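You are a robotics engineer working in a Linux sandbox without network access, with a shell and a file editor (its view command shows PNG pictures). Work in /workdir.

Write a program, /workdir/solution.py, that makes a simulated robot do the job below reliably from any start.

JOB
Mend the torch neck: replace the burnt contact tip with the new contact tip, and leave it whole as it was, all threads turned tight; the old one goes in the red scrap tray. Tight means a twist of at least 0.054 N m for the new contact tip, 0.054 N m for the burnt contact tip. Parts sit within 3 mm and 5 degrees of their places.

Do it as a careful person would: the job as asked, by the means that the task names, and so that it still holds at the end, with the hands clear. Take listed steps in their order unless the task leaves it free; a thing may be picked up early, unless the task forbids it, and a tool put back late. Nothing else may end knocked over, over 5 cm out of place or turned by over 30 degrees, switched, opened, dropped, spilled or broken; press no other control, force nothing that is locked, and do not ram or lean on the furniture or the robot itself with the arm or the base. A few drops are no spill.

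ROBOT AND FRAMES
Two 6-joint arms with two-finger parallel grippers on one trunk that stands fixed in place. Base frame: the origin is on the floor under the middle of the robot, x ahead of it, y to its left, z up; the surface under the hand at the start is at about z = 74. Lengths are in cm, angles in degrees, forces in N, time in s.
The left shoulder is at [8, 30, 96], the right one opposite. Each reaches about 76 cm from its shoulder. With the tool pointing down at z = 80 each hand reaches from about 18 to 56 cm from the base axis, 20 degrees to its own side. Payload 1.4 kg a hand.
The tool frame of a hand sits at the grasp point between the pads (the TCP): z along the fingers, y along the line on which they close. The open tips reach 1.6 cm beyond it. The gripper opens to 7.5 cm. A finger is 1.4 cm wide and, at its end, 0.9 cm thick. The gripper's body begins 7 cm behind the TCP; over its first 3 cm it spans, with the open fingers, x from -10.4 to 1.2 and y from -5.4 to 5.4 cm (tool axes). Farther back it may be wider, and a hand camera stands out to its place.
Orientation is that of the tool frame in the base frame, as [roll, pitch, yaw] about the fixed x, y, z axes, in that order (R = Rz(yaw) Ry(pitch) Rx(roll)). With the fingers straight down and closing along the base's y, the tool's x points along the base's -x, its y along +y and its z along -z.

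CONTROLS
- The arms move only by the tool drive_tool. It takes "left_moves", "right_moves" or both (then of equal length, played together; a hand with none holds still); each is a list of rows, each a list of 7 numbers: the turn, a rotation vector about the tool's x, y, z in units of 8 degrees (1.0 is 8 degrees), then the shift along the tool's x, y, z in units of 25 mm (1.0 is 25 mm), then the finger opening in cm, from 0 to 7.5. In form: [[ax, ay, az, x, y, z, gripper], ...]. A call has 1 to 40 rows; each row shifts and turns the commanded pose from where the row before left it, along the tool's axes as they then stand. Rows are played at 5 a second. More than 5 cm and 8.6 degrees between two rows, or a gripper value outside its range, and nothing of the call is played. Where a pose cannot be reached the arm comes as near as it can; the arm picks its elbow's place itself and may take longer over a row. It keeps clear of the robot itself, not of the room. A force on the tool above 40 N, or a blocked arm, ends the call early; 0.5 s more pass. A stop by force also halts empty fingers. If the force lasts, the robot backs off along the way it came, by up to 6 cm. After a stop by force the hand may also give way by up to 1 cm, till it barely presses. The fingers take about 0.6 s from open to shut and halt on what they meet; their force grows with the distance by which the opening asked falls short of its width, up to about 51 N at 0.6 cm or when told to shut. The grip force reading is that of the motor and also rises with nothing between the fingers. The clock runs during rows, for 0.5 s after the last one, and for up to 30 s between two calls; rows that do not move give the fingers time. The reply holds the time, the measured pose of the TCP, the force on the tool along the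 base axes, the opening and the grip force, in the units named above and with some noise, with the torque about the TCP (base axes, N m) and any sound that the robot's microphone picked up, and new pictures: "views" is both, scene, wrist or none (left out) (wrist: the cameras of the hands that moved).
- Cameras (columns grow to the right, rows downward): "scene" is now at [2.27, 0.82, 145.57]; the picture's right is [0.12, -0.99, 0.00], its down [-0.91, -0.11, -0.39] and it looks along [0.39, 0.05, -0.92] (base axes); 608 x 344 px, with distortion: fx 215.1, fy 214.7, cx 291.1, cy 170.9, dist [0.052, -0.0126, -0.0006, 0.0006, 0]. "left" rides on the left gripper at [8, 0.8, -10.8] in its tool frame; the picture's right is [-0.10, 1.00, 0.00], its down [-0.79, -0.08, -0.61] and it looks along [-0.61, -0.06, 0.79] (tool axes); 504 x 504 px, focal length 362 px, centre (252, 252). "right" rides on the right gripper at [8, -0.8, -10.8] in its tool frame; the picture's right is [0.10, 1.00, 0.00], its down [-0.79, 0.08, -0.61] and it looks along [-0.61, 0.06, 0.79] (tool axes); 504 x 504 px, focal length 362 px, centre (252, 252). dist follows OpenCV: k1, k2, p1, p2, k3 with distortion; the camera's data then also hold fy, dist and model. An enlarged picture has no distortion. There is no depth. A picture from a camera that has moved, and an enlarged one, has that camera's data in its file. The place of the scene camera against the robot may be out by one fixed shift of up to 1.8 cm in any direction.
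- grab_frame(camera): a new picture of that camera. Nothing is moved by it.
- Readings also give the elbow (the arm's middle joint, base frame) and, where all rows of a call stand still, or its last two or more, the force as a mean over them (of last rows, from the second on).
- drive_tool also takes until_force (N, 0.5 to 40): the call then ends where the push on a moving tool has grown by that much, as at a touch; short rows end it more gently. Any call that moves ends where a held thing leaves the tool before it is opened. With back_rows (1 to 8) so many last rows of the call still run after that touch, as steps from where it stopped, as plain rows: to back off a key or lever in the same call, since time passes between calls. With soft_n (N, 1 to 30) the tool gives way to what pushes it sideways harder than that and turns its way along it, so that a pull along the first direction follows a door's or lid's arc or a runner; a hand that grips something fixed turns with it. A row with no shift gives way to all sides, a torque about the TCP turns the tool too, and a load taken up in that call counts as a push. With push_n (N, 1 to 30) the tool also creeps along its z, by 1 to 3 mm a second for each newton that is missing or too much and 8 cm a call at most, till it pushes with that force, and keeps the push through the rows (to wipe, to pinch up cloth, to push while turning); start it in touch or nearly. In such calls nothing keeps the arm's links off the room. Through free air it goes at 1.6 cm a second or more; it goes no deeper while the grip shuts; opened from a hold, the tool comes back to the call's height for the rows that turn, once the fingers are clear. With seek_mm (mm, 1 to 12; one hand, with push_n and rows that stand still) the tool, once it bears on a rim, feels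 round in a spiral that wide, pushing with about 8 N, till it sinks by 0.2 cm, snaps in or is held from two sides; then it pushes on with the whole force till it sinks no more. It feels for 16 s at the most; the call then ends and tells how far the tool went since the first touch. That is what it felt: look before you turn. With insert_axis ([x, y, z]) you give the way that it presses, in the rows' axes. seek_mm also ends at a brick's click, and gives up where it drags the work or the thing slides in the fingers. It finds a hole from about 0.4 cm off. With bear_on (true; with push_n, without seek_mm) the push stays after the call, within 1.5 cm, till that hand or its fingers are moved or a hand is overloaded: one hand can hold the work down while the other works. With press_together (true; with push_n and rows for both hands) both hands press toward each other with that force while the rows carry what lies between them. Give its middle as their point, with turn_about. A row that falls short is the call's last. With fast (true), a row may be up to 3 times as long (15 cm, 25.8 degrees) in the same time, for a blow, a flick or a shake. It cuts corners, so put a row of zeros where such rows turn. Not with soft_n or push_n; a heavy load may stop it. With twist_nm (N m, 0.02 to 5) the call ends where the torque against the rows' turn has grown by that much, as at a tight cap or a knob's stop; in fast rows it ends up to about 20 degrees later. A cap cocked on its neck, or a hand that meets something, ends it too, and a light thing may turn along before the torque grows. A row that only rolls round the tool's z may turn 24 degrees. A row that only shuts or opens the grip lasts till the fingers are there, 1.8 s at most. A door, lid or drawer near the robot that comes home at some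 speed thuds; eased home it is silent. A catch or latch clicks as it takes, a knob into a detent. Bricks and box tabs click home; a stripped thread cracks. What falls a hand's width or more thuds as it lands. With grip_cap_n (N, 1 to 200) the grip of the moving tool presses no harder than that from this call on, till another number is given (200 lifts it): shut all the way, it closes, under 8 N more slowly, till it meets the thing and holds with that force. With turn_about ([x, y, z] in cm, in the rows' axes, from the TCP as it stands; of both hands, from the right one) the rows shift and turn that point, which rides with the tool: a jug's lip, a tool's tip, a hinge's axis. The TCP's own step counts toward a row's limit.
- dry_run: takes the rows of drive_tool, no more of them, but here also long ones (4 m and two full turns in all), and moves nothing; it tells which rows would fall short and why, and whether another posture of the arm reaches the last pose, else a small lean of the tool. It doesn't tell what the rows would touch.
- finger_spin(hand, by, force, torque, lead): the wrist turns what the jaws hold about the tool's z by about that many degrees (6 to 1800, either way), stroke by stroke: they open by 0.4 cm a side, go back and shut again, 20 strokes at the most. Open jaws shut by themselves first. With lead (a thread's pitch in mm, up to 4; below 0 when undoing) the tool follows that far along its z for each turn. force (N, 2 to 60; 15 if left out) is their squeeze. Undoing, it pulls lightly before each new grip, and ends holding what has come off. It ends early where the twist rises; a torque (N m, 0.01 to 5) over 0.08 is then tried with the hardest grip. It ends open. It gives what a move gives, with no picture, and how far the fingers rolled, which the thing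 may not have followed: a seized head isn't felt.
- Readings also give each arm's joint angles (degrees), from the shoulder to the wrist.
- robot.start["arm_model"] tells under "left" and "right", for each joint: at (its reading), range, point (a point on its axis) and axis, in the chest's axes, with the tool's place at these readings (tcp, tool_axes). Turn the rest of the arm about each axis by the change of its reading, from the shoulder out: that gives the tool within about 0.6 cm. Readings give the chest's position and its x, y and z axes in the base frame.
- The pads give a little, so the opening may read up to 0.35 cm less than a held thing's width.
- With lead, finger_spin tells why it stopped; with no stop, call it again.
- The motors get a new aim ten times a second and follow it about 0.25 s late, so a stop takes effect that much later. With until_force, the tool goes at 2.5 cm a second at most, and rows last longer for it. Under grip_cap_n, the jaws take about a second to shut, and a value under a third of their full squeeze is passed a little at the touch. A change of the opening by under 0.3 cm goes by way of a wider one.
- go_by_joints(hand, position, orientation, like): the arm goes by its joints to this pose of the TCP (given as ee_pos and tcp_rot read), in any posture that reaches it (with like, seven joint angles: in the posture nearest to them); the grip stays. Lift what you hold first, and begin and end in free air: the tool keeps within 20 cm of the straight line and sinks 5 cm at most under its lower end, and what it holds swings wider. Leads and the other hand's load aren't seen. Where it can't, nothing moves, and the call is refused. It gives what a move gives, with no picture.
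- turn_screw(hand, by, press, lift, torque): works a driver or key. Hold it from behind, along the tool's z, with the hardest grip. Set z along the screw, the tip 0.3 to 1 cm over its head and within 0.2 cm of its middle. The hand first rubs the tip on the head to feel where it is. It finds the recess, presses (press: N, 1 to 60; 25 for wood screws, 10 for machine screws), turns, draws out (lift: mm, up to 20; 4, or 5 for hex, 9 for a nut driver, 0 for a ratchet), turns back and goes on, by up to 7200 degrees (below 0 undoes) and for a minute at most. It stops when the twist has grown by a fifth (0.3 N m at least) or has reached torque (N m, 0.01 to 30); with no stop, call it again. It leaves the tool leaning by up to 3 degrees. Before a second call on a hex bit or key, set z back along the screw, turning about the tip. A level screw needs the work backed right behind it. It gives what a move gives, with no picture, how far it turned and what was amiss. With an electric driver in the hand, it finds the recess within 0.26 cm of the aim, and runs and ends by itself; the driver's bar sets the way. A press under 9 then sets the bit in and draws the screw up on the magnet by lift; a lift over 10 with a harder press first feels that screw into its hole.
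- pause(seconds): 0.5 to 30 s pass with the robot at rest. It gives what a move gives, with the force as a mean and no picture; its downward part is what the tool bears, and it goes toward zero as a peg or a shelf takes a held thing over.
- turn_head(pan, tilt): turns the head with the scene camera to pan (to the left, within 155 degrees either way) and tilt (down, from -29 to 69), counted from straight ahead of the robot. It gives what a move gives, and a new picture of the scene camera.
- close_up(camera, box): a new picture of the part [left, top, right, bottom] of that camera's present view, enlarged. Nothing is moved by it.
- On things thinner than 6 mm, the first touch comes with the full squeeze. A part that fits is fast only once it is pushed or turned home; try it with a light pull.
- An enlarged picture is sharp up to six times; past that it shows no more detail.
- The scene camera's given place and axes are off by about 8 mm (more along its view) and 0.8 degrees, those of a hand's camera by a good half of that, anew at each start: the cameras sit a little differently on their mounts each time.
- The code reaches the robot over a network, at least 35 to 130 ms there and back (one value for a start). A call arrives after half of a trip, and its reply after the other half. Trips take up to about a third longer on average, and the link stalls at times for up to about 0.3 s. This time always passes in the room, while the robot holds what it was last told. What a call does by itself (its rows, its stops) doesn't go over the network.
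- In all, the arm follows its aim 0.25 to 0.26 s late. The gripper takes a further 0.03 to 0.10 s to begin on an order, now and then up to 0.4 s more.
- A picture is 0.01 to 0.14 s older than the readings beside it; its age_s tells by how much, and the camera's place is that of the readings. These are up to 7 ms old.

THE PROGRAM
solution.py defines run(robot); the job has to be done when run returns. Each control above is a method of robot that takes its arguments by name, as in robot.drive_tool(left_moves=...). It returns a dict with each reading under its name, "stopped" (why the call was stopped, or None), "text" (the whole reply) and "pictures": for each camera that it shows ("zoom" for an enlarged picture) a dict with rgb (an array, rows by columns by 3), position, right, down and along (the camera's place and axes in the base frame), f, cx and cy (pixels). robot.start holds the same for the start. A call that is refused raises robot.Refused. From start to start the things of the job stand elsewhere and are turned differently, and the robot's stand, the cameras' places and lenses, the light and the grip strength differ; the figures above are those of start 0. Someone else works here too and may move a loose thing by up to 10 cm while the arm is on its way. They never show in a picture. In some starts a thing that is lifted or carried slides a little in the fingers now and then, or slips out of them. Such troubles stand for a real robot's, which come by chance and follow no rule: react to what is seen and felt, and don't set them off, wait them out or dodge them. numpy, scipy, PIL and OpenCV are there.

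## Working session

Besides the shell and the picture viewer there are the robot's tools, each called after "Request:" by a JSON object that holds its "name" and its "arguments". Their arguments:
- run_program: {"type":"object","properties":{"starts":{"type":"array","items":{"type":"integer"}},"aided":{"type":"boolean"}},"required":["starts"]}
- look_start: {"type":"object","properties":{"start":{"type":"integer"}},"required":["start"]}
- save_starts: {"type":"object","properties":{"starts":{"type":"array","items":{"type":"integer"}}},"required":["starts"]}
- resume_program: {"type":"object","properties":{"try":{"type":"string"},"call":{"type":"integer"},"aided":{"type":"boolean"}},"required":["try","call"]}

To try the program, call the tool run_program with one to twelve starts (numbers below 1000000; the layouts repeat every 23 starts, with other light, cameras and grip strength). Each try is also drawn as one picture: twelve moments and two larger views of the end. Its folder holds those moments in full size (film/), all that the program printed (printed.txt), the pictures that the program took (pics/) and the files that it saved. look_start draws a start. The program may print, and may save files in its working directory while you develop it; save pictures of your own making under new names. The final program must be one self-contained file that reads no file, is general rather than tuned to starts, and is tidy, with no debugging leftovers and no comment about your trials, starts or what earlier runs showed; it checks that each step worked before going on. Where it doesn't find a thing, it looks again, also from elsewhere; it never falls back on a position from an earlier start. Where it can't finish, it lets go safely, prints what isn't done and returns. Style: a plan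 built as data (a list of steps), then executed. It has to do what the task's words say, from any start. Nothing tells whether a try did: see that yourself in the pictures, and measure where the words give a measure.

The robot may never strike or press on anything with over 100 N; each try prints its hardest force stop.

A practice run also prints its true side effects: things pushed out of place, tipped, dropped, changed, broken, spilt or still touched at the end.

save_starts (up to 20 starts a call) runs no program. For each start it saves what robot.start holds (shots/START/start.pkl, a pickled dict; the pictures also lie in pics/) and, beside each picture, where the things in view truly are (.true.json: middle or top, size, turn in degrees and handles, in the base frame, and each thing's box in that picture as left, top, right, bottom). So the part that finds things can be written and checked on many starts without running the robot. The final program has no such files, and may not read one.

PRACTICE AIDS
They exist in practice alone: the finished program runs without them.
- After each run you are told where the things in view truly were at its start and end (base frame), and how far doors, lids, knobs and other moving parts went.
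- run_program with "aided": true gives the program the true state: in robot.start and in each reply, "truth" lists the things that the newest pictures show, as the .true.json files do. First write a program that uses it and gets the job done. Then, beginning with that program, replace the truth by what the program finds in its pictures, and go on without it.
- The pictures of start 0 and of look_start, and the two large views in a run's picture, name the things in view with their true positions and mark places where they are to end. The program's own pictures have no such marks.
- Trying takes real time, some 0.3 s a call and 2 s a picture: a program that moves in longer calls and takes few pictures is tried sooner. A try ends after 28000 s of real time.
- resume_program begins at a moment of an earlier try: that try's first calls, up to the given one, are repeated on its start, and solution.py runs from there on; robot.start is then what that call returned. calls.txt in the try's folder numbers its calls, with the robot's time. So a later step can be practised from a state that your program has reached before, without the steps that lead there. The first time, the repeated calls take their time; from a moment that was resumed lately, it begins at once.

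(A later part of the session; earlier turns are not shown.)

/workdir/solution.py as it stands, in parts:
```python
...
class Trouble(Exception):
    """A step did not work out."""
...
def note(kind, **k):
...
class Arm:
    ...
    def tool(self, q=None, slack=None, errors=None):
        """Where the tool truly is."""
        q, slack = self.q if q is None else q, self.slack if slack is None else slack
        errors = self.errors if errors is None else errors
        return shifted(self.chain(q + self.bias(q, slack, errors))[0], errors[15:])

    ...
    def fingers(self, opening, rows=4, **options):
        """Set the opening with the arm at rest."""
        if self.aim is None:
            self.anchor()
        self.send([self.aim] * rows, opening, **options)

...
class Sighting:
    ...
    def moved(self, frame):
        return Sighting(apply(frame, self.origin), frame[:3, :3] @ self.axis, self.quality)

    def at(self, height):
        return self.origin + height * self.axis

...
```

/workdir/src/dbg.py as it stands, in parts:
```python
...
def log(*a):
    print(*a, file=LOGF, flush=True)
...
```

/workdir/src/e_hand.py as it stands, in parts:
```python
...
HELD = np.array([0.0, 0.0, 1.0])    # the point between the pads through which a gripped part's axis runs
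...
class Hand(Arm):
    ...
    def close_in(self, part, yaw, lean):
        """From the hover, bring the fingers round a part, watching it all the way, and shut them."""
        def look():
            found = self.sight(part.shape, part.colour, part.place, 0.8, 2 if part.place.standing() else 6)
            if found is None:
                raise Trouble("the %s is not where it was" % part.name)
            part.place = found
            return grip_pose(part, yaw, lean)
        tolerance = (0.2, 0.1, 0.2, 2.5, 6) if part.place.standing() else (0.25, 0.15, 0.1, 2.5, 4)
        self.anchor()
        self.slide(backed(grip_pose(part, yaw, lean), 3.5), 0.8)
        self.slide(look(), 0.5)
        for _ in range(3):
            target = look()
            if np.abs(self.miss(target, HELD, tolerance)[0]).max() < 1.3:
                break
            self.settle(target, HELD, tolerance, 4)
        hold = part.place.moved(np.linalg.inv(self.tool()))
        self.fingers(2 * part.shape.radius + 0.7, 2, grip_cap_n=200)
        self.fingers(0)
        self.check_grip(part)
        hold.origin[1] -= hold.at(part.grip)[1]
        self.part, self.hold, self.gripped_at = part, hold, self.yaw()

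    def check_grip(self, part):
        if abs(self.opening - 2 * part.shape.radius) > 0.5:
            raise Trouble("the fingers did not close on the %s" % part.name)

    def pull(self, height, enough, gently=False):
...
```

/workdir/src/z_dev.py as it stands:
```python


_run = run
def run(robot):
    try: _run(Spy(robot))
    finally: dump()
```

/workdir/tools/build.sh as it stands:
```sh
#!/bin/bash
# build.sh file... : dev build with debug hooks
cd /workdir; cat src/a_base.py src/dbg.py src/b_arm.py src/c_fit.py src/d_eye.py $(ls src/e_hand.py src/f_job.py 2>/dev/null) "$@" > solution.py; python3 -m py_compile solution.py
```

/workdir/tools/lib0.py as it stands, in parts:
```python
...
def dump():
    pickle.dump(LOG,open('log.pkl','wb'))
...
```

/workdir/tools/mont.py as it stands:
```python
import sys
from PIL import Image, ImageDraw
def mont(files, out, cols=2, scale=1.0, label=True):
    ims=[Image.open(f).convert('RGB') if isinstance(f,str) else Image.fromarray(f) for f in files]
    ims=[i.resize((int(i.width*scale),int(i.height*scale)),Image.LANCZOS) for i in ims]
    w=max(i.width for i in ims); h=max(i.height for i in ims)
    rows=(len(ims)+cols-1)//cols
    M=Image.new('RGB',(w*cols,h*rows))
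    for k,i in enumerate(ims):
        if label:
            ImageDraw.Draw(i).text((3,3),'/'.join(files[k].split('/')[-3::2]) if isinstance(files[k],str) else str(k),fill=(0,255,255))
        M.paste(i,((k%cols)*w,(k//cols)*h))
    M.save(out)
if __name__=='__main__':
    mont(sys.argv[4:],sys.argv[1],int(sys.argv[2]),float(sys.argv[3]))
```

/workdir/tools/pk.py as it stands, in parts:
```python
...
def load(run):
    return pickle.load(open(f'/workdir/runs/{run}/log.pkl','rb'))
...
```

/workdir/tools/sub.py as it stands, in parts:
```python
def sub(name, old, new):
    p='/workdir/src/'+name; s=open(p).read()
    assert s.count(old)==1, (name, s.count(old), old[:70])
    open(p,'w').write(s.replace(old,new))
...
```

```bash
cd /workdir; cat src/d_eye.py src/dbg.py src/z_wall.py; cat tools/pk.py tools/sum.sh; ls runs | tail -30
```

```text
def spot(shape, picture, colour):
    """Poses in the room, standing or lying on the bench, in which a part would explain a patch of its colour.
    For each patch a list of them, the likeliest first; the quality is the overlap with the patch."""
    to_camera, patches = np.linalg.inv(picture["camera"]), []
    for blob in blobs(colour):
        middle, guesses = blob.mean(0), []
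        for axis in [UP] + [heading(yaw) for yaw in range(0, 360, 6)]:
            level = TABLE + (shape.middle if axis[2] else shape.radius)
            guess = Sighting(ground(picture, middle, level) - shape.middle * axis, axis)
            seen = guess.moved(to_camera)
            span = shape.length * picture["f"] / max(seen.at(shape.middle)[2], 8)
            if np.ptp(blob, axis=0).max() > 1.4 * span or len(blob) < 0.05 * span ** 2:
                continue
            size = int(3 * span)
            mask = shape.mask(picture, seen.origin, seen.axis, (size, size), size / 2 - middle)
            if not mask.any():
                continue
            centre = np.argwhere(mask).mean(0)[::-1]
            columns, rows = np.clip(np.rint(blob - middle + centre), 0, size - 1).astype(int).T
            shared = mask[rows, columns].sum()
            origin = ground(picture, middle - centre + size / 2, level) - shape.middle * axis
            guesses.append(Sighting(origin, axis, shared / (len(blob) + mask.sum() - shared) + 0.1 * axis[2]))
        if guesses:
            patches.append(sorted(guesses, key=lambda guess: -guess.quality))
    return patches


# ---------------------------------------------------------------- the bench

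NECK_HEIGHT = 10.4     # of the nozzle's foot over the bench; the heights below are counted from that foot
MOUTH_HEIGHT = 3.2     # where the holder's threaded bore opens
SEAT_HEIGHT = 2.4      # the foot of a tip that is screwed home
LOOSE_HEIGHT = 0.5     # the foot of a nozzle that has not been pushed home
CLEAR_HEIGHT = 9.2     # the foot of a part that can be carried off sideways
TRAY_SIZE = np.array([6.5, 4.5, 2.8])
TRAY_FLOOR = 0.4
ROLLING_ROOM = 15.5    # how far from the bench's edge a part is best put down
# Boxes (two corners, rounding) in a frame that has its origin under the neck and its x toward the clamp.
FIXTURE = [((2.3, -3.8, 0), (13.7, 3.8, 1.2), 0), ((6, -1.6, 0), (16, 1.6, 6), 0),
           ((0, -0.8, 2.8), (7, 0.8, 5.2), 0.7), ((-0.8, -0.8, 4), (0.8, 0.8, 9), 0.7),
           ((-1.25, -1.25, 8), (1.25, 1.25, 11.6), 1.1), ((-0.7, -0.7, 10), (0.7, 0.7, 13.7), 0.6),
           ((-18, -1.6, 0), (-10, 1.6, 0.8), 0), ((-16, -1.6, 0), (-12, 1.6, 1.4), 0)]
TRAY_WALLS = [((-6.5, -4.5, 0), (6.5, -3.9, 2.8), 0), ((-6.5, 3.9, 0), (6.5, 4.5, 2.8), 0),
              ((-6.5, -4.5, 0), (-5.9, 4.5, 2.8), 0), ((5.9, -4.5, 0), (6.5, 4.5, 2.8), 0)]
# The leaflet, in a frame at the lower edge of its large blue drawing: x up its slope, z out of its face.
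LEAFLET = [((-3, -12.5, -6), (30, 30, 0), 0)]
LEAFLET_SLOPE = 54
# The top view of the bench: its corner (x, y), the size of a cell, and the number of cells.
MAP_CORNER, MAP_CELL, MAP_CELLS = np.array([10.0, -48.0]), 0.25, (300, 384)


class Part:
    """A loose part. `place` is its pose in the room, or None while it is in the hand or lost."""

    def __init__(self, name, shape, colour, grip):
        self.name, self.shape, self.colour, self.grip = name, shape, colour, grip
        self.place = None
        self.likely = []        # places at which the head sees something like the part
        self.doubted = False    # whether it has been reached for in vain
        self.tried = []         # the grips of those tries
        self.turned = 0.0       # by how much it has been turned about the upright by the hands

    def middle(self):
        return self.place.at(self.shape.middle)


def box_distances(points, frame, boxes):
    """How far each point is from the nearest of some boxes; less than 0 inside one."""
    local, nearest = (points - frame[:3, 3]) @ frame[:3, :3], np.inf
    for low, high, rounding in boxes:
        out = np.maximum(low - local, local - high) + rounding
        nearest = np.minimum(nearest, np.sqrt((np.maximum(out, 0) ** 2).sum(1)) + np.minimum(out.max(1), 0) - rounding)
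    return nearest


def cell_of(points):
    cells = np.rint((np.asarray(points)[..., :2] - MAP_CORNER) / MAP_CELL).astype(int)
    return np.clip(cells, 0, np.subtract(MAP_CELLS, 1))


def top_view(picture, image, level):
    """An image laid onto a level plane, as a map of the bench; 0 where the picture does not reach."""
    cells = np.moveaxis(np.indices(MAP_CELLS), 0, -1) * MAP_CELL + MAP_CORNER
    points = apply(np.linalg.inv(picture["camera"]), np.dstack([cells, np.full(MAP_CELLS, level)]))
    points[..., 2] = np.maximum(points[..., 2], 0.1)
    at = np.clip(pixel(picture, points), -9, 9999).astype(np.float32)
    return cv2.remap(image.astype(np.float32), at[..., 0], at[..., 1], cv2.INTER_LINEAR)


def brink(bare):
    """A map of how much too near each place is to the bench's edge for a part that may roll."""
    top = (bare > 0).astype(np.uint8)
    cv2.fillConvexPoly(top, cv2.convexHull(cv2.findNonZero(top)), 1)
    return np.maximum(ROLLING_ROOM - cv2.distanceTransform(top, cv2.DIST_L2, 5) * MAP_CELL, 0)


def rectangle(picture, blob, level):
    """Middle, length, width and yaw of the rectangle round a patch that lies at this level."""
    centre, (a, b), yaw = cv2.minAreaRect(ground(picture, blob, level)[:, :2].astype(np.float32))
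    return np.r_[centre, level], max(a, b), min(a, b), yaw + (90 if b > a else 0)


class Bench:
    """What is known of the things on the bench, and how far points are from them."""

    def __init__(self):
        self.neck = self.fixture = self.tray = self.leaflet = None
        self.nozzle = Part("nozzle", NOZZLE, copper, 2.4)
        self.burnt = Part("burnt tip", TIP, sooty, 2.35)
        self.new = Part("new tip", TIP, copper, 2.35)
        self.parts = [self.nozzle, self.burnt, self.new]

    def on_neck(self, part):
        if part.place is None or part.place.origin[2] < self.neck[2] - 1.5:
            return False
        return np.linalg.norm((part.place.origin - self.neck)[:2]) < 0.8

    def in_tray(self, point, margin=0.0):
        return (np.abs(apply(np.linalg.inv(self.tray), point)[:2]) < TRAY_SIZE[:2] - margin).all()

    def distances(self, points, skip=()):
        """How far each point is from the nearest thing; the bench top itself is left out."""
        solids = [(self.fixture, FIXTURE), (self.tray, TRAY_WALLS), (self.leaflet, LEAFLET)]
        for part in self.parts:
            if part.place is not None and part not in skip:
                r = part.shape.radius
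                solids.append((part.place.frame(), [((-r, -r, -0.2), (r, r, part.shape.length + 0.1), 0.8 * r)]))
        known = [box_distances(points, frame, boxes) for frame, boxes in solids if frame is not None]
        return functools.reduce(np.minimum, known, np.full(len(points), np.inf))

    # -- finding things in a picture

    def find_neck(self, picture):
        """The neck is where a copper nozzle stands over the end of a blue plate."""
        best, colour, to_camera = 0.35, copper(picture), np.linalg.inv(picture["camera"])
        for blob in blobs(plate_blue(picture), 15):
            centre, length, width, yaw = rectangle(picture, blob, TABLE + 0.8)
            for way in (yaw, yaw + 180) if 9.5 < length < 12.5 and 2.8 < width < 8.7 else ():
                foot = centre - 8 * heading(way) + (NECK_HEIGHT - 0.8) * UP
                guess = Sighting(foot, UP).moved(to_camera)
                origin, score = match(NOZZLE, picture, colour, guess.origin, guess.axis, 3.0)
                score -= 0.1 * abs(width - 7.3)
                if score > best:
                    middle = pixel(picture, origin + NOZZLE.middle * guess.axis)
                    best, self.neck = score, ground(picture, middle, foot[2] + NOZZLE.middle) - NOZZLE.middle * UP
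                    self.fixture = flat_pose(self.neck, way)
        note("neck", neck=self.neck, score=best)
        return self.neck is not None

    def find_leaflet(self, picture):
        """The leaflet shows by the nearest of the long blue strips in its drawings."""
        strips = [rectangle(picture, blob, TABLE + 2.3) for blob in blobs(plate_blue(picture))]
        strips = [s for s in strips if 11.5 < s[1] < 15.5 and 2.2 < s[2] < 5.5
                  and np.linalg.norm(apply(np.linalg.inv(self.fixture), s[0]) - [8, 0, 0]) > 7]
        if strips:
            centre, _, width, yaw = min(strips, key=lambda strip: np.linalg.norm(strip[0][:2]))
            yaw += 90 if heading(yaw + 90) @ centre > 0 else -90
            slope = turn(UP * math.radians(yaw)) @ turn([0, -math.radians(LEAFLET_SLOPE), 0])
            self.leaflet = pose(slope, centre - width / 2 * heading(yaw))

    def find_tray(self, picture):
        """Lay the tray's outline over the red in the picture; what is dark may hide a part of it."""
        red = tray_red(picture)
        evidence = top_view(picture, red - (1 - red) * (1 - sooty(picture)), TABLE + 1.5)
        evidence = cv2.GaussianBlur(evidence, (0, 0), 0.7 / MAP_CELL)
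        cells = (np.moveaxis(np.indices((65, 65)), 0, -1) - 32) * MAP_CELL
        best, tray = 0.4, None
        for yaw in range(0, 180, 5):
            inside = (np.abs(cells @ flat_pose(UP, yaw)[:2, :2]) < TRAY_SIZE[:2]).all(2).astype(np.float32)
            score = cv2.filter2D(evidence, -1, inside / inside.sum(), borderType=cv2.BORDER_CONSTANT)
            at = np.unravel_index(np.argmax(score), score.shape)
            if score[at] > best:
                best, tray = score[at], flat_pose(MAP_CORNER + np.array(at) * MAP_CELL, yaw)
        note("tray", tray=tray if tray is None else np.r_[tray[:2, 3], yaw_of(tray[:3, 0])], score=best)
        self.tray = self.tray if tray is None else tray
        return tray is not None

    def candidates(self, part, picture, colour=None):
        """The patches of a picture that may be this part, loose on the bench; the likeliest first."""
        colour, patches = part.colour(picture) if colour is None else colour, []
        mounted = [(other.shape, other.place) for other in self.parts if self.on_neck(other)]
        for shape, place in [(HOLDER, Sighting(self.neck, UP))] + mounted:
            seen = place.moved(np.linalg.inv(picture["camera"]))
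            if seen.at(shape.length)[2] > 3:
                mask = shape.mask(picture, seen.origin, seen.axis, colour.shape, outline=shape.solid)
                colour = colour * (1 - cv2.dilate(mask, np.ones((3, 3), np.uint8)))
        for guesses in spot(part.shape, picture, colour):
            middle = guesses[0].at(part.shape.middle)
            if guesses[0].quality > 0.4 and np.linalg.norm(middle - self.neck) < 40:
                if not self.drawn(picture, middle) and not self.screened(picture, middle):
                    patches.append(guesses)
        return sorted(patches, key=lambda guesses: -guesses[0].quality)

    def screened(self, picture, point):
        """Whether what seems to lie at a point is a piece of the fixture in front of it."""
        line = np.linspace(point, picture["camera"][:3, 3], 150)
        return box_distances(line[line[:, 2] > TABLE + 1.6], self.fixture, FIXTURE).min() < -0.45

    def drawn(self, picture, point):
        """Whether what seems to lie at a point is a drawing in the leaflet."""
        if self.leaflet is None:
            return False
        eye, end = apply(np.linalg.inv(self.leaflet), [picture["camera"][:3, 3], point])
        if end[2] > 0.3 or eye[2] < 1:
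            return False
        return LEAFLET[0][0][1] < (eye + (end - eye) * eye[2] / (eye[2] - end[2]))[1] < LEAFLET[0][1][1]

    def bare(self, picture):
        """A map of how far each place of the bench is from the nearest edge or thing."""
        rgb = cv2.GaussianBlur(balanced(picture), (0, 0), 0.8)
        grey = rgb.mean(2)
        slope = np.hypot(*np.gradient(np.log(grey + 10)))
        plain = (slope < 0.025) & (np.ptp(rgb, axis=2) < 0.2 * grey) & (grey > 0.55 * np.median(grey))
        labels = cv2.connectedComponents((top_view(picture, plain, TABLE) > 0.5).astype(np.uint8), connectivity=4)[1]
        near = labels[tuple(cell_of([self.neck + 10 * heading(yaw) for yaw in range(0, 360, 5)]).T)]
        bench = labels == np.bincount(near, near > 0).argmax()
        return cv2.distanceTransform(bench.astype(np.uint8), cv2.DIST_L2, 5) * MAP_CELL

import pickle, atexit, traceback
np.set_printoptions(precision=2, suppress=True, linewidth=180)
LOG = []
LOGF = open("log.txt", "w")
def log(*a):
    print(*a, file=LOGF, flush=True)
def dump():
    pickle.dump(LOG, open("log.pkl", "wb"))
def note(kind, **k):
    arm = k.pop("arm", None)
    if arm is not None:
        k.update(side=arm.side, q=arm.q.copy(), slack=arm.slack.copy(), errors=arm.errors.copy(), opening=arm.opening, camera=arm.camera(), eye=arm.eye(), t=arm.reply["t"])
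    for n in list(k):
        if isinstance(k[n], Sighting): k[n] = (k[n].origin, k[n].axis, k[n].quality)
        if isinstance(k[n], Shape): k[n] = [a for a, b in globals().items() if b is k[n]][0]
    if "picture" in k:
        k["picture"] = dict(k["picture"]); k["picture"]["rgb"] = cv2.imencode(".png", k["picture"]["rgb"], [cv2.IMWRITE_PNG_COMPRESSION, 1])[1]
    if "what" in k: k["what"] = str(k["what"])
    k["kind"] = kind; k["call"] = CALLS[0]; LOG.append(k)
    if kind == "sight":
        f = Sighting(*k["found"]); w = f.moved(k["camera"]); h = f.moved(k["eye"])
        log(f"#{CALLS[0]} t{k['t']:.0f} sight {k['shape']} q{f.quality:.2f} s{k['score']:.2f} room", w.origin, np.degrees(w.axis[:2]).round(1), "tool", h.origin, np.degrees(h.axis[:2]).round(1))
    elif kind == "calibrate":
        log("calibrate", k["errors"], "rms %.2f" % np.sqrt(np.mean(k["rest"] ** 2)))
    elif kind == "finger":
        log("finger", k["opening"], k["ray"], np.array(k["widths"]))
    else:
        log(f"#{CALLS[0]} t{CALLS[1]:.0f}", kind, *[f"{a}={b}" for a, b in k.items() if a not in ("kind", "call", "picture", "q", "slack", "errors", "camera", "eye", "side")])
CALLS = [0, 0]
SEEN = {}
def watch(things):
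    for t in things:
        if "centre" in t and ("tip" in t["name"] or "nozzle" in t["name"] or "tray" in t["name"]):
            now = np.r_[t["centre"], t["tilt"] / 10]
            if t["name"] not in SEEN or np.abs(now - SEEN[t["name"]]).max() > 0.15:
                SEEN[t["name"]] = now; log(f"#{CALLS[0]}   TRUE", t["name"], t["centre"], "tilt", t["tilt"], "yaw", t["yaw"])
class Spy:
    def __init__(s, robot):
        s._r = robot; s.start = robot.start; s.Refused = robot.Refused
    def __getattr__(s, name):
        f = getattr(s._r, name)
        def g(**k):
            r = f(**k); CALLS[0] += 1; CALLS[1] = r.get("t", CALLS[1])
            if r.get("truth"): watch(r["truth"])
            if name not in ("close_up", "grab_frame"):
                odd = [l for l in r["text"].split("\n") if not l.startswith(("t:", "left_", "right_", "chest", "head", "right joints", "left joints"))]
                LOG.append(dict(kind="call", call=CALLS[0], name=name, args=k, reply={a: b for a, b in r.items() if a not in ("pictures", "text", "truth")}))
                if odd or r["stopped"]: log(f"#{CALLS[0]} !!", name, r["stopped"], odd)
            return r
        return g
def state(arm, tag=""):
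    T = arm.tool()
    log(f"#{CALLS[0]} t{arm.reply['t']:.0f} {tag}", T[:3, 3], "lag", (arm.q - arm.aim).round(1) if arm.aim is not None else None, "f", arm.force, "m", arm.moment, "o", arm.opening, arm.reply[arm.side + "_grasp_force"])
def truth(r, name):
    for t in r.get("truth", []):
        if t["name"] == name and "centre" in t: return np.array(t["centre"])



# dev set-up: a part is let fall along a wall of the tray or the plate, and fetched again
import random as _random
_W = dict(drops=0, rng=None)
def _part(job): return getattr(job.bench, WHICH)
def _drop(job):
    part, bench = _part(job), job.bench
    job.fetch(part); hand = job.hand; hand.check_hold(); job.lift_off_neck()
    log("HOOK fetched after", _W["drops"])
    if _W["drops"] == DROPS:
        _W["drops"] += 1
        return job.put_down()
    rng = _W["rng"] = _W["rng"] or _random.Random(repr(job.robot.start["left_ee_pos"]) + str(SALT))
    r = part.shape.radius
    for _ in range(600):
        frame, cx, hx, hy = rng.choice([(bench.tray, 0, 6.5, 4.5), (bench.fixture, 8, 5.7, 3.8)])
        side, gap, t = rng.randrange(4), r + rng.uniform(0.3, 1.0), rng.uniform(-0.8, 0.8)
        loc = [(cx + hx + gap, t * hy), (cx - hx - gap, t * hy), (cx + t * hx, hy + gap), (cx + t * hx, -hy - gap)][side]
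        point = apply(frame, [*loc, 0]); yaw = yaw_of(frame[:3, 0]) + (90 if side < 2 else 0) + rng.choice([0, 180])
        if np.linalg.norm((point - bench.neck)[:2]) > 22 or bench.in_tray(point) or bench.distances(point[None] + r * UP)[0] < r: continue
        lean = lean_of(hand.hold) + rng.choice([-1, 1]) * rng.choice([45, 55, 70, 85])
        if not -30 < lean < 62: continue
        tools = [hand.laid(point + h * UP, yaw, lean) for h in (0.3, 1.2, 2.2, 3)]
        tool = next((t for t in tools if hand.room(t, 2 * r + 1.2) > 0.7 and hand.solve(t) is not None and hand.solve(shifted(t, 5 * UP)) is not None), None)
        if tool is None or hand.route(hand.solve(shifted(tool, 5 * UP))) is None: continue
        hand.go(shifted(tool, 5 * UP)); hand.anchor(); hand.slide(tool, 0.5)
        hand.fingers(2 * r + 1.2); hand.part = part.place = None
        hand.slide(shifted(tool, 5 * UP), 0.8)
        _W["drops"] += 1; log("HOOK dropped by", "tray" if cx == 0 else "plate", side, point)
        return job.recover()
    raise Trouble("no place to drop")
PLAN[2:-1] = [PLAN[3], Step("drop", _drop, lambda job: _W["drops"] > DROPS)]
ATTEMPTS, DROPS, SALT, WHICH = 12, 2, 1, "new"
import pickle, sys, cv2, numpy as np
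sys.path.insert(0,'/workdir/tools')
from mont import mont
def load(run):
    return pickle.load(open(f'/workdir/runs/{run}/log.pkl','rb'))
def pic(e):
    p=dict(e['picture']); p['rgb']=cv2.imdecode(p['rgb'],1); return p
if __name__=='__main__':
    L=load(sys.argv[1]); calls=set(map(int,sys.argv[4:]))
    mont([pic(e)['rgb'] for e in L if 'picture' in e and e['call'] in calls],'/workdir/tmp/m.png',int(sys.argv[2]),float(sys.argv[3]))
#!/bin/bash
# sum.sh RUNPREFIX : short summary of every try
for d in /workdir/runs/$1_start*; do echo "== $(basename $d) $(grep -E '^(Done|Not done)' $d/printed.txt | cut -c1-60) $(tail -1 $d/log.txt | cut -d' ' -f1-2)"; grep -E "TROUBLE|ELSEWHERE|thud|crack|stopped|HOOK${2:+|$2}" $d/log.txt | grep -v "TROUBLE what=the .* arm stopped" | cut -c1-150; done
047_start311
048_start309
049_start309
050_start309
051_start309
052_start309
053_start300
053_start301
053_start303
053_start305
053_start307
053_start309
053_start310
053_start311
054_start300
054_start301
054_start302
054_start303
054_start304
054_start305
054_start306
054_start307
055_start300
055_start302
055_start304
055_start305
055_start308
055_start309
055_start310
055_start311
```

```bash
cd /workdir; grep -nE "^#1(5[0-9]|6[0-9]|7[0-2]) " runs/055_start310/log.txt | cut -c1-200; python3 - <<'E'
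import sys; sys.path.insert(0,'tools')
from pk import load
L=load('055_start310')
for e in L:
    if e['kind']=='call' and 150<=e['call']<=170:
        r=e['reply']; print(e['call'],e['name'],r.get('left_opening'),r.get('left_grasp_force'),r.get('left_force'),r.get('left_ee_pos'))
E
```

```text
128:#150 t255 settle miss=[ 0.03 -0.76 -0.1  -1.75 -1.32  0.16] tries=3
129:#151 t255 sight TIP q0.87 s0.93 room [29.66 28.97 74.82] [ -0.6 -57.3] tool [-2.32 -0.75  1.29] [57.2 -0.1]
130:#156 t261 settle miss=[ 0.03 -0.64 -0.1  -1.15 -1.21  0.18] tries=3
131:#157 t261 sight TIP q0.88 s0.93 room [29.69 28.98 74.84] [ -0.7 -57.3] tool [-2.32 -0.67  1.25] [57.2 -0.1]
132:#162 t268 settle miss=[-0.02 -0.65 -0.03 -0.14 -1.19 -0.16] tries=3
133:#163   TRUE new contact tip [29.7, 25.4, 74.7] tilt 88 yaw 168.0
134:#163   TRUE red scrap tray [24.6, 25.9, 75.4] tilt 0 yaw -90.0
135:#164   TRUE red scrap tray [24.6, 25.9, 75.5] tilt 2 yaw -90.0
136:#165   TRUE new contact tip [30.0, 25.3, 76.6] tilt 87 yaw 169.0
137:#165   TRUE red scrap tray [24.9, 25.9, 77.4] tilt 1 yaw -90.0
138:#166   TRUE new contact tip [30.0, 25.3, 81.6] tilt 88 yaw 169.0
139:#166   TRUE red scrap tray [25.0, 25.9, 82.4] tilt 1 yaw -90.0
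140:#167 t280 sight TIP q0.52 s0.80 room [29.7  29.93 80.67] [ -0.3 -56.8] tool [-3.37 -0.29  2.35] [56.8 -0.2]
142:#167 t280 put_down point=[42.72  2.73 74.  ] yaw=-75 lean=-8 bare=6.099999904632568 first=True
143:#168   TRUE new contact tip [41.4, 8.5, 85.0] tilt 82 yaw -12.0
144:#168   TRUE red scrap tray [46.4, 9.4, 85.8] tilt 6 yaw 107.0
145:#169   TRUE new contact tip [42.8, 1.4, 78.6] tilt 81 yaw -52.0
146:#169   TRUE red scrap tray [47.2, -1.2, 79.3] tilt 7 yaw 67.0
147:#169 t323 arrived off=1.47
148:#170 t323 sight TIP q0.51 s0.80 room [41.22  0.6  77.29] [22.  52.7] tool [-3.4  -0.28  2.28] [56.1 -0.5]
149:#172   TRUE new contact tip [42.5, 1.3, 76.0] tilt 77 yaw -60.0
150:#172   TRUE red scrap tray [46.9, -1.2, 76.6] tilt 10 yaw 67.0
150 drive_tool 3.35 0.8 [-0.3, 1.0, 4.8] [29.13, 24.98, 75.96]
152 go_by_joints 3.35 0.0 [-0.2, -0.3, 2.9] [29.09, 25.0, 75.96]
153 drive_tool 3.35 0.9 [-1.1, 0.6, 5.0] [29.15, 25.05, 75.97]
154 drive_tool 3.35 0.7 [-0.4, 1.1, 4.3] [29.18, 25.13, 75.94]
155 drive_tool 3.35 0.6 [-1.1, 0.0, 4.2] [29.21, 25.05, 75.96]
156 drive_tool 3.35 0.2 [-1.5, 0.4, 4.1] [29.24, 25.0, 75.97]
158 go_by_joints 3.35 0.7 [0.0, 0.2, 2.6] [29.19, 25.01, 75.98]
159 drive_tool 3.35 0.9 [-0.4, 0.3, 4.6] [29.26, 24.99, 75.99]
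160 drive_tool 3.35 0.7 [-0.7, 0.7, 5.0] [29.27, 24.96, 76.0]
161 drive_tool 3.35 0.9 [-0.1, 0.0, 4.0] [29.28, 24.96, 76.01]
162 drive_tool 3.35 0.4 [-0.9, 0.3, 5.0] [29.28, 25.11, 75.93]
163 drive_tool 1.9 0.9 [-1.4, 0.2, 2.0] [29.32, 25.06, 75.97]
164 drive_tool 1.35 52.7 [-0.9, 0.3, 2.4] [29.5, 25.06, 76.0]
165 drive_tool 1.35 52.6 [0.6, 0.2, -3.0] [29.77, 24.99, 77.92]
166 drive_tool 1.35 53.1 [-0.2, 0.5, -3.7] [29.84, 24.96, 82.98]
168 drive_tool 1.35 52.9 [-2.9, 2.7, -4.0] [41.15, 8.38, 86.5]
169 drive_tool 1.35 52.0 [-0.5, -0.1, -3.7] [42.76, 1.0, 80.42]
```

```bash
cd /workdir; cat > tmp/op.py <<'E'
import sys, glob, os, pickle, numpy as np, collections
# openings right after the close in close_in, and last settle before it
res=[]
for d in sorted(glob.glob('/workdir/runs/0[345]*_start*')):
    p=d+'/log.pkl'
    if not os.path.exists(p): continue
    try: L=pickle.load(open(p,'rb'))
    except Exception as x: continue
    last=None; lastsight=None
    calls=[i for i,e in enumerate(L) if e['kind']=='call']
    for a,b in zip(calls,calls[1:]):
        A,B=L[a],L[b]
        if A['name']!='drive_tool' or B['name']!='drive_tool': continue
        side='left' if 'left_moves' in A['args'] else 'right'
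        if side+'_moves' not in B['args']: continue
        ra,rb=A['args'][side+'_moves'],B['args'][side+'_moves']
        if len(ra)==2 and A['args'].get('grip_cap_n')==200 and rb[-1][6]==0 and ra[-1][6]>0:
            prev=[e for e in L[max(0,a-12):a] if e['kind']=='settle']
            nsett=len(prev)
            res.append((os.path.basename(d),B['call'],round(ra[-1][6]-0.7,2),B['reply'][side+'_opening'],prev[-1]['miss'] if prev else None))
pickle.dump(res,open('/workdir/tmp/op.pkl','wb'))
by=collections.defaultdict(list)
for r in res: by[r[2]].append(r[3])
for k,v in by.items():
    v=np.array(v); print(k,len(v),np.percentile(v,[0,1,5,25,50,75,95,99,100]).round(2))
for r in res:
    if abs(r[3]-np.median(by[r[2]]))>0.1 or (r[4] is not None and np.abs(r[4][:3]).max()>0.35): print(r[:4], None if r[4] is None else r[4].round(2))
E
python3 tmp/op.py; grep -n "^TIP\|^NOZZLE\|^HOLDER" -A2 src/c_fit.py
```

```text
2.48 310 [2.31 2.33 2.34 2.37 2.39 2.41 2.44 2.45 2.46]
1.18 187 [0.   0.92 0.96 0.99 1.02 1.04 1.06 1.07 1.35]
('034_start11', 306, 1.18, 0.0) [ 0.01 -0.03  0.1   0.87 -2.47 -0.18]
('038_start205', 209, 1.18, 0.91) None
('055_start310', 164, 1.18, 1.35) [-0.02 -0.65 -0.03 -0.14 -1.19 -0.16]
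58:NOZZLE = Shape(NECK.solid[1:], NECK.sides[1:], NECK.rings[:3] + NECK.rings[4:], NECK.painted, 3.5)
59:HOLDER = Shape(solid=[(1.236, -1.6), (1.236, 0), (0.909, 0.001), (0.909, 1.07), (0.69, 1.526), (0.69, 3.136), (0.648, 3.195)],
60-               sides=[((1.236, -1.5), (1.236, -0.1), 14), ((0.909, 0.1), (0.909, 1.07), 10), ((0.909, 1.07), (0.69, 1.526), 3),
61-                      ((0.69, 1.6), (0.69, 3.1), 16)],
--
64:TIP = Shape(solid=[(0.38, 0), (0.38, 0.799), (0.588, 0.8), (0.588, 2.72), (0.236, 4.2)],
65-            sides=[((0.588, 0.9), (0.588, 2.72), 20), ((0.588, 2.72), (0.236, 4.2), 16)],
66-            rings=[(0.588, 0.8, 48), (0.06, 4.2, 12), (0.236, 4.2, 24)],
```

```bash
cd /workdir; cat runs/0[345]*_start*/log.txt | grep " stroke " | sed 's/.* o=//' | python3 -c "
import sys,numpy as np
v=np.array([float(x) for x in sys.stdin]); print(len(v),np.percentile(v,[0,0.1,1,5,50,95,99,99.9,100]))"
python3 - <<'E'
import sys, glob, os, pickle, numpy as np
v=[]
for d in sorted(glob.glob('/workdir/runs/0[345]*_start*')):
    p=d+'/log.pkl'
    if not os.path.exists(p): continue
    try: L=pickle.load(open(p,'rb'))
    except Exception: continue
    for e in L:
        if e['kind']=='call' and e['name']=='drive_tool' and e['args'].get('grip_cap_n') in (40,200):
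            side='left' if 'left_moves' in e['args'] else 'right'
            r=e['args'][side+'_moves']
            if r[-1][6]==0: v.append((e['args']['grip_cap_n'],e['reply'][side+'_opening'],os.path.basename(d),e['call']))
for cap in (40,200):
    a=np.array([x[1] for x in v if x[0]==cap]); print(cap,len(a),np.percentile(a,[0,0.1,1,5,50,95,99,99.9,100]).round(2))
print([x for x in v if x[1]>1.17])
E
```

```text
3278 [0.94 0.95 0.96 0.98 1.03 1.07 1.08 1.09 1.1 ]
40 1646 [0.97 0.99 1.   1.01 1.04 1.08 1.09 1.1  1.1 ]
200 1581 [0.94 0.95 0.96 0.97 1.01 1.06 1.07 1.08 1.09]
[]
```

```bash
cd /workdir; cat tools/sub.py; python3 - <<'E'
import sys; sys.path.insert(0,'tools')
from sub import sub
sub('e_hand.py', '''        hold = part.place.moved(np.linalg.inv(self.tool()))
        self.fingers(2 * part.shape.radius + 0.7, 2, grip_cap_n=200)
''', '''        hold = part.place.moved(np.linalg.inv(self.tool()))
        note("centred", off=hold.at(part.grip) - HELD)
        if abs(hold.at(part.grip)[1]) > 0.5:
            raise Trouble("the fingers can't be brought round the %s" % part.name)
        self.fingers(2 * part.shape.radius + 0.7, 2, grip_cap_n=200)
''')
sub('e_hand.py', '''        if abs(self.opening - 2 * part.shape.radius) > 0.5:
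            raise Trouble("the fingers did not close on the %s" % part.name)
''', '''        """Make sure that the pads hold a part and nothing else with it."""
        if not -0.5 < self.opening - 2 * part.shape.radius < 0.09:
            raise Trouble("the fingers did not close on the %s alone" % part.name)
''')
E
bash tools/build.sh src/z_dev.py && (cd tmp; python3 smoke.py | tail -5; python3 mock.py | tail -8); bash tools/build.sh src/z_dev.py src/z_wall.py; tail -3 solution.py
```

```text
def sub(name, old, new):
    p='/workdir/src/'+name; s=open(p).read()
    assert s.count(old)==1, (name, s.count(old), old[:70])
    open(p,'w').write(s.replace(old,new))
def between(name, a, b, new):
    p='/workdir/src/'+name; s=open(p).read()
    assert s.count(a)==1, (name, s.count(a), a)
    i=s.index(a); j=s.index(b,i+1) if b else len(s)
    open(p,'w').write(s[:i]+new+s[j:])
undefined set()
attrs {'T', 'astype', 'tolist'}
unused ['state', 'truth'] []
ok
Not done: calibrate the hand on the neck; take the nozzle off; unscrew the burnt tip; put the burnt tip in the scrap tray; start the new tip in its thread; screw the new tip tight; push the nozzle home
41 calls
Trouble: the new tip is not to be seen
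Done: the new tip is tight, the nozzle is on, and the burnt tip is in the scrap tray.
151 calls
dragged to [-7.52 -8.04 -9.81]
dragged to [ 2.44 -5.62 -9.16]
moved to [-7.83 -1.66 -9.89]
    raise Trouble("no place to drop")
PLAN[2:-1] = [PLAN[3], Step("drop", _drop, lambda job: _W["drops"] > DROPS)]
ATTEMPTS, DROPS, SALT, WHICH = 12, 2, 1, "new"
```

Request:
{"name": "run_program", "arguments": {"starts": [310,309,308,302], "aided": true}}

```text
start 310: the program ran to its end; ended at 1185 s after 590 calls; force stops 0; side effects: tn scrap was pushed out of place; picture: runs/056_start310/film.png
truly, at the start (base frame, cm): new contact tip middle [29.6, -0.5, 76.1], turned -91.0 degrees; gas nozzle middle [34.9, 7.0, 87.9], turned -90.0 degrees; red scrap tray top [24.4, 26.0, 74.4], turned 90.0 degrees; red scrap tray middle [24.4, 26.0, 75.4], turned -90.0 degrees; leaflet middle [65.6, 14.1, 87.3], turned -92.0 degrees; green plug middle [19.2, 59.7, 74.7], turned 0.0 degrees; black plug middle [23.1, 62.1, 74.7], turned 0.0 degrees
truly, at the end (base frame, cm): new contact tip middle [39.8, 31.3, 74.6], turned -1.0 degrees; gas nozzle middle [34.9, 7.0, 87.9], turned -90.0 degrees; red scrap tray top [34.7, 31.0, 74.4], turned 89.0 degrees; red scrap tray middle [34.7, 31.0, 75.4], turned -91.0 degrees; yellow plug middle [27.0, 60.5, 74.7], turned 0.0 degrees; blue plug middle [34.8, 60.1, 74.7], turned 0.0 degrees; green plug middle [19.2, 59.7, 74.7], turned 0.0 degrees; red plug middle [30.9, 62.7, 74.7], turned 0.0 degrees; black plug middle [23.1, 62.1, 74.7], turned 0.0 degrees
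Trouble: there is no way to grip the new tip where it is
Trouble: the fingers can't be brought round the new tip
Trouble: the fingers did not close on the new tip alone
Trouble: the fingers did not close on the new tip alone
Trouble: there is no way to grip the new tip where it is
Trouble: something holds up the left hand
Trouble: the fingers can't be brought round the new tip
Trouble: something holds up the left hand
Trouble: there is no way to grip the new tip where it is
Trouble: something holds up the left hand
Not done: drop

start 309: the program ran to its end; ended at 627 s after 245 calls; force stops 0; side effects: none; picture: runs/056_start309/film.png
truly, at the start (base frame, cm): new contact tip middle [40.4, -13.8, 76.1], turned -81.0 degrees; gas nozzle middle [43.8, -12.7, 87.9], turned -135.0 degrees; red scrap tray top [49.8, 8.2, 74.4], turned 45.0 degrees; leaflet middle [61.4, -24.8, 87.3], turned -119.0 degrees; red scrap tray middle [49.8, 8.2, 75.4], turned -135.0 degrees; green plug middle [69.9, 35.6, 74.7], turned -45.0 degrees; black plug middle [74.4, 34.6, 74.7], turned -45.0 degrees; yellow plug middle [76.0, 30.7, 74.7], turned -45.0 degrees; red plug middle [80.3, 29.5, 74.7], turned -45.0 degrees; blue plug middle [81.2, 24.9, 74.7], turned -45.0 degrees
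truly, at the end (base frame, cm): new contact tip middle [51.0, 1.1, 74.6], turned -46.0 degrees; gas nozzle middle [43.8, -12.7, 87.9], turned -135.0 degrees; red scrap tray top [49.9, 8.3, 74.4], turned 45.0 degrees; leaflet middle [61.4, -24.8, 87.3], turned -119.0 degrees; red scrap tray middle [49.9, 8.3, 75.4], turned -135.0 degrees
Trouble: there is no way to grip the new tip where it is
Trouble: there is no way to grip the new tip where it is
Trouble: there is no way to grip the new tip where it is
Trouble: there is no way to grip the new tip where it is
Trouble: there is no way to grip the new tip where it is
Trouble: there is no way to grip the new tip where it is
Trouble: there is no way to grip the new tip where it is
Trouble: there is no way to grip the new tip where it is
Trouble: there is no way to grip the new tip where it is
Trouble: there is no way to grip the new tip where it is
Trouble: there is no way to grip the new tip where it is
Not done: drop

start 308: the program ran to its end; ended at 559 s after 249 calls; force stops 0; side effects: none; picture: runs/056_start308/film.png
truly, at the start (base frame, cm): new contact tip middle [43.5, -4.9, 76.1], turned 59.0 degrees; gas nozzle middle [44.9, -3.0, 87.9], turned -90.0 degrees; red scrap tray top [34.4, 16.0, 74.4], turned 90.0 degrees; red scrap tray middle [34.4, 16.0, 75.4], turned -90.0 degrees; yellow plug middle [37.0, 50.5, 74.7], turned 0.0 degrees; blue plug middle [44.8, 50.1, 74.7], turned 0.0 degrees; green plug middle [29.2, 49.7, 74.7], turned 0.0 degrees; red plug middle [40.9, 52.7, 74.7], turned 0.0 degrees; black plug middle [33.1, 52.1, 74.7], turned 0.0 degrees; leaflet middle [73.2, -12.7, 87.3], turned -96.0 degrees
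truly, at the end (base frame, cm): new contact tip middle [39.7, 5.3, 74.6], turned -179.0 degrees; gas nozzle middle [44.9, -3.0, 87.9], turned -90.0 degrees; red scrap tray top [34.4, 16.0, 74.4], turned 90.0 degrees; green plug middle [29.2, 49.7, 74.7], turned 0.0 degrees; black plug middle [33.1, 52.1, 74.7], turned 0.0 degrees; yellow plug middle [37.0, 50.5, 74.7], turned 0.0 degrees; red plug middle [40.9, 52.7, 74.7], turned 0.0 degrees; blue plug middle [44.8, 50.1, 74.7], turned 0.0 degrees; red scrap tray middle [34.4, 16.0, 75.4], turned -90.0 degrees
Trouble: there is no way to grip the new tip where it is
Trouble: there is no way to grip the new tip where it is
Trouble: there is no way to grip the new tip where it is
Trouble: there is no way to grip the new tip where it is
Trouble: there is no way to grip the new tip where it is
Trouble: there is no way to grip the new tip where it is
Trouble: there is no way to grip the new tip where it is
Trouble: there is no way to grip the new tip where it is
Trouble: there is no way to grip the new tip where it is
Trouble: there is no way to grip the new tip where it is
Trouble: there is no way to grip the new tip where it is
Not done: drop

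start 302: the program ran to its end; ended at 634 s after 319 calls; force stops 1, the hardest at 40 N; side effects: none; picture: runs/056_start302/film.png
truly, at the start (base frame, cm): new contact tip middle [62.4, 7.8, 76.1], turned -151.0 degrees; gas nozzle middle [44.9, 7.0, 87.9], turned -90.0 degrees; red scrap tray top [36.6, 4.9, 74.4], turned 49.0 degrees; red scrap tray middle [36.6, 4.9, 75.4], turned -131.0 degrees; blue plug middle [44.8, 60.1, 74.7], turned 0.0 degrees
truly, at the end (base frame, cm): new contact tip middle [51.1, 27.9, 74.6], turned -167.0 degrees; gas nozzle middle [44.9, 7.0, 87.9], turned -90.0 degrees; red scrap tray top [37.1, 4.5, 74.4], turned 47.0 degrees; yellow plug middle [37.0, 60.5, 74.7], turned 0.0 degrees; black plug middle [33.1, 62.1, 74.7], turned 0.0 degrees; blue plug middle [44.8, 60.1, 74.7], turned 0.0 degrees; red plug middle [40.9, 62.7, 74.7], turned 0.0 degrees; red scrap tray middle [37.1, 4.5, 75.4], turned -133.0 degrees
Trouble: there is no way to grip the new tip where it is
Trouble: the left arm stopped: stopped in row 16 (left hand): the force on the tool passed its limit at 40 N (the readings are from after the stop); the commanded pose is now the measured one
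Trouble: there is no way to grip the new tip where it is
Trouble: something holds up the right hand
Trouble: there is no way to grip the new tip where it is
Trouble: the fingers did not close on the new tip
Trouble: there is no way to grip the new tip where it is
Trouble: there is no way to grip the new tip where it is
Done: the new tip is tight, the nozzle is on, and the burnt tip is in the scrap tray.
```

```bash
cd /workdir; grep -E "TROUBLE|TRUE red|TRUE new|HOOK|drag|grip |centred| tray " runs/056_start310/log.txt | cut -c1-220 | head -120
```

```text
#1   TRUE new contact tip [29.6, -0.5, 76.1] tilt 0 yaw -91.0
#1   TRUE red scrap tray [24.4, 26.0, 75.4] tilt 0 yaw -90.0
#6 t10 tray tray=[24.25 27.75 90.  ] score=0.8492715358734131
#6 t10 tray tray=[24.25 27.75 90.  ] score=0.8492715358734131
#43 t54 tray tray=[24.25 27.75 90.  ] score=0.8526053428649902
#43 t54 grip name=new tip fallback=left yaw=0 lean=15
#43 t54 grip name=new tip fallback=left yaw=0 lean=15
#52 t73 centred off=[-0.05 -0.1  -0.12]
#55   TRUE new contact tip [29.5, -0.3, 78.0] tilt 1 yaw -91.0
#56   TRUE new contact tip [28.8, 0.7, 83.0] tilt 1 yaw -91.0
HOOK fetched after 0
#58   TRUE new contact tip [39.8, 18.5, 84.9] tilt 44 yaw -138.0
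#59   TRUE new contact tip [39.6, 18.5, 84.0] tilt 44 yaw -138.0
#61   TRUE new contact tip [39.6, 18.5, 79.0] tilt 44 yaw -138.0
#62   TRUE new contact tip [39.7, 18.8, 74.6] tilt 90 yaw -179.0
HOOK dropped by plate 3 [39.52 20.23 74.  ]
#71 t113 tray tray=[24.25 27.75 90.  ] score=0.8511779308319092
#72 t113 tray tray=[24.25 27.75 90.  ] score=0.8524682521820068
#80 t130 TROUBLE what=there is no way to grip the new tip where it is
#84 t140 tray tray=[24.25 27.75 90.  ] score=0.8504648208618164
#84 t140 STEP name=make room to grip a cramped part
#92 t155 drag name=new tip hand=left middle=[39.22 20.28 74.59] shift=[ 6.91 -1.12  0.  ] opening=6.0 z=[ 0.  0. -1.] y=[-0.03  1.    0.  ] axis=[ 0.01 -1.   -0.05]
#96 t165 drag_look by=[-0.05  0.02  0.  ]
#101   TRUE new contact tip [39.7, 19.0, 74.6] tilt 90 yaw -179.0
#102   TRUE new contact tip [46.6, 17.7, 74.8] tilt 91 yaw 179.0
#104   TRUE new contact tip [46.5, 17.8, 74.6] tilt 90 yaw -180.0
#107 t191 tray tray=[24.25 27.75 90.  ] score=0.8476083874702454
#110 t196 grip name=new tip fallback=left yaw=-73 lean=-15
#122 t212 centred off=[0.03 0.09 0.2 ]
#125   TRUE new contact tip [46.3, 17.9, 76.2] tilt 90 yaw 178.0
#126   TRUE new contact tip [46.2, 16.6, 81.1] tilt 90 yaw 178.0
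HOOK fetched after 1
#128   TRUE new contact tip [29.9, 25.9, 82.3] tilt 45 yaw 47.0
#130   TRUE new contact tip [29.8, 25.9, 77.3] tilt 45 yaw 47.0
#131   TRUE new contact tip [29.7, 25.9, 74.6] tilt 90 yaw -1.0
HOOK dropped by tray 3 [29.75 27.63 74.  ]
#140 t251 tray tray=[24.25 27.75 90.  ] score=0.8519042730331421
#141 t251 tray tray=[24.25 27.75 90.  ] score=0.8514518141746521
#159 t293 grip name=new tip fallback=left yaw=98 lean=0
#185 t326 centred off=[-0.04 -0.63  0.13]
#185 t326 TROUBLE what=the fingers can't be brought round the new tip
#192 t338 tray tray=[24.25 27.75 90.  ] score=0.8443936705589294
#193 t338 tray tray=[24.25 27.75 90.  ] score=0.8443911671638489
#211 t381 grip name=new tip fallback=left yaw=98 lean=15
#237 t413 centred off=[ 0.1  -0.29  0.33]
#239   TRUE red scrap tray [24.6, 26.1, 75.5] tilt 2 yaw -91.0
#239 t420 TROUBLE what=the fingers did not close on the new tip alone
#243   TRUE red scrap tray [24.6, 26.1, 75.4] tilt 0 yaw -91.0
#246 t433 tray tray=[24.5  27.75 90.  ] score=0.8490961194038391
#247 t433 tray tray=[24.5  27.75 90.  ] score=0.8487183451652527
#265 t477 grip name=new tip fallback=left yaw=-82 lean=30
#291 t512 centred off=[0.05 0.47 0.52]
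#292   TRUE red scrap tray [24.6, 25.9, 75.4] tilt 0 yaw -92.0
#293   TRUE red scrap tray [24.7, 25.9, 75.6] tilt 3 yaw -91.0
#293 t520 TROUBLE what=the fingers did not close on the new tip alone
#297   TRUE red scrap tray [24.6, 25.8, 75.4] tilt 0 yaw -91.0
#300 t532 tray tray=[24.25 27.5  90.  ] score=0.8435391783714294
#301 t532 tray tray=[24.25 27.5  90.  ] score=0.8429828882217407
#319 t575 grip name=new tip fallback=left yaw=101 lean=0
#319 t575 TROUBLE what=there is no way to grip the new tip where it is
#323 t583 tray tray=[24.25 27.5  90.  ] score=0.8428382873535156
#323 t583 STEP name=make room to grip a cramped part
#341 t626 drag name=new tip hand=left middle=[29.17 27.57 74.59] shift=[11.12  6.74  0.  ] opening=2.7 z=[ 0.01 -0.47 -0.88] y=[1.   0.01 0.  ] axis=[-0.02  1.   -0.02]
#345 t638 drag_look by=[0.09 0.1  0.  ]
#353   TRUE new contact tip [29.5, 25.7, 74.6] tilt 90 yaw -1.0
#354   TRUE new contact tip [39.6, 31.4, 74.6] tilt 90 yaw -1.0
#354   TRUE red scrap tray [34.6, 31.4, 75.6] tilt 3 yaw -91.0
#356   TRUE red scrap tray [34.5, 31.4, 75.4] tilt 0 yaw -91.0
#359 t674 tray tray=[34.5  33.25 90.  ] score=0.8777456879615784
#380 t732 grip name=new tip fallback=left yaw=85 lean=0
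#394 t755 TROUBLE what=something holds up the left hand
#401 t766 tray tray=[34.5  33.25 90.  ] score=0.8757620453834534
#402 t766 tray tray=[34.5  33.25 90.  ] score=0.8758782744407654
#423 t824 grip name=new tip fallback=left yaw=-94 lean=30
#434   TRUE new contact tip [39.8, 31.3, 74.6] tilt 90 yaw -1.0
#434   TRUE red scrap tray [34.7, 31.0, 75.4] tilt 0 yaw -91.0
#449 t856 centred off=[0.29 0.85 0.37]
#449 t856 TROUBLE what=the fingers can't be brought round the new tip
#456 t868 tray tray=[34.75 32.75 90.  ] score=0.8706325888633728
#457 t868 tray tray=[34.75 32.75 90.  ] score=0.8705186247825623
#478 t926 grip name=new tip fallback=left yaw=85 lean=15
#492 t949 TROUBLE what=something holds up the left hand
#499 t961 tray tray=[34.75 32.75 90.  ] score=0.8715066909790039
#500 t961 tray tray=[34.75 32.75 90.  ] score=0.8730500936508179
#521 t1019 grip name=new tip fallback=left yaw=-95 lean=15
#521 t1019 TROUBLE what=there is no way to grip the new tip where it is
#525 t1026 tray tray=[34.75 32.75 90.  ] score=0.871160626411438
#525 t1026 STEP name=make room to grip a cramped part
#548 t1093 tray tray=[34.75 32.75 90.  ] score=0.8696542382240295
#569 t1151 grip name=new tip fallback=left yaw=85 lean=0
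#583 t1173 TROUBLE what=something holds up the left hand
#590 t1184 tray tray=[34.75 32.75 90.  ] score=0.873557448387146
```

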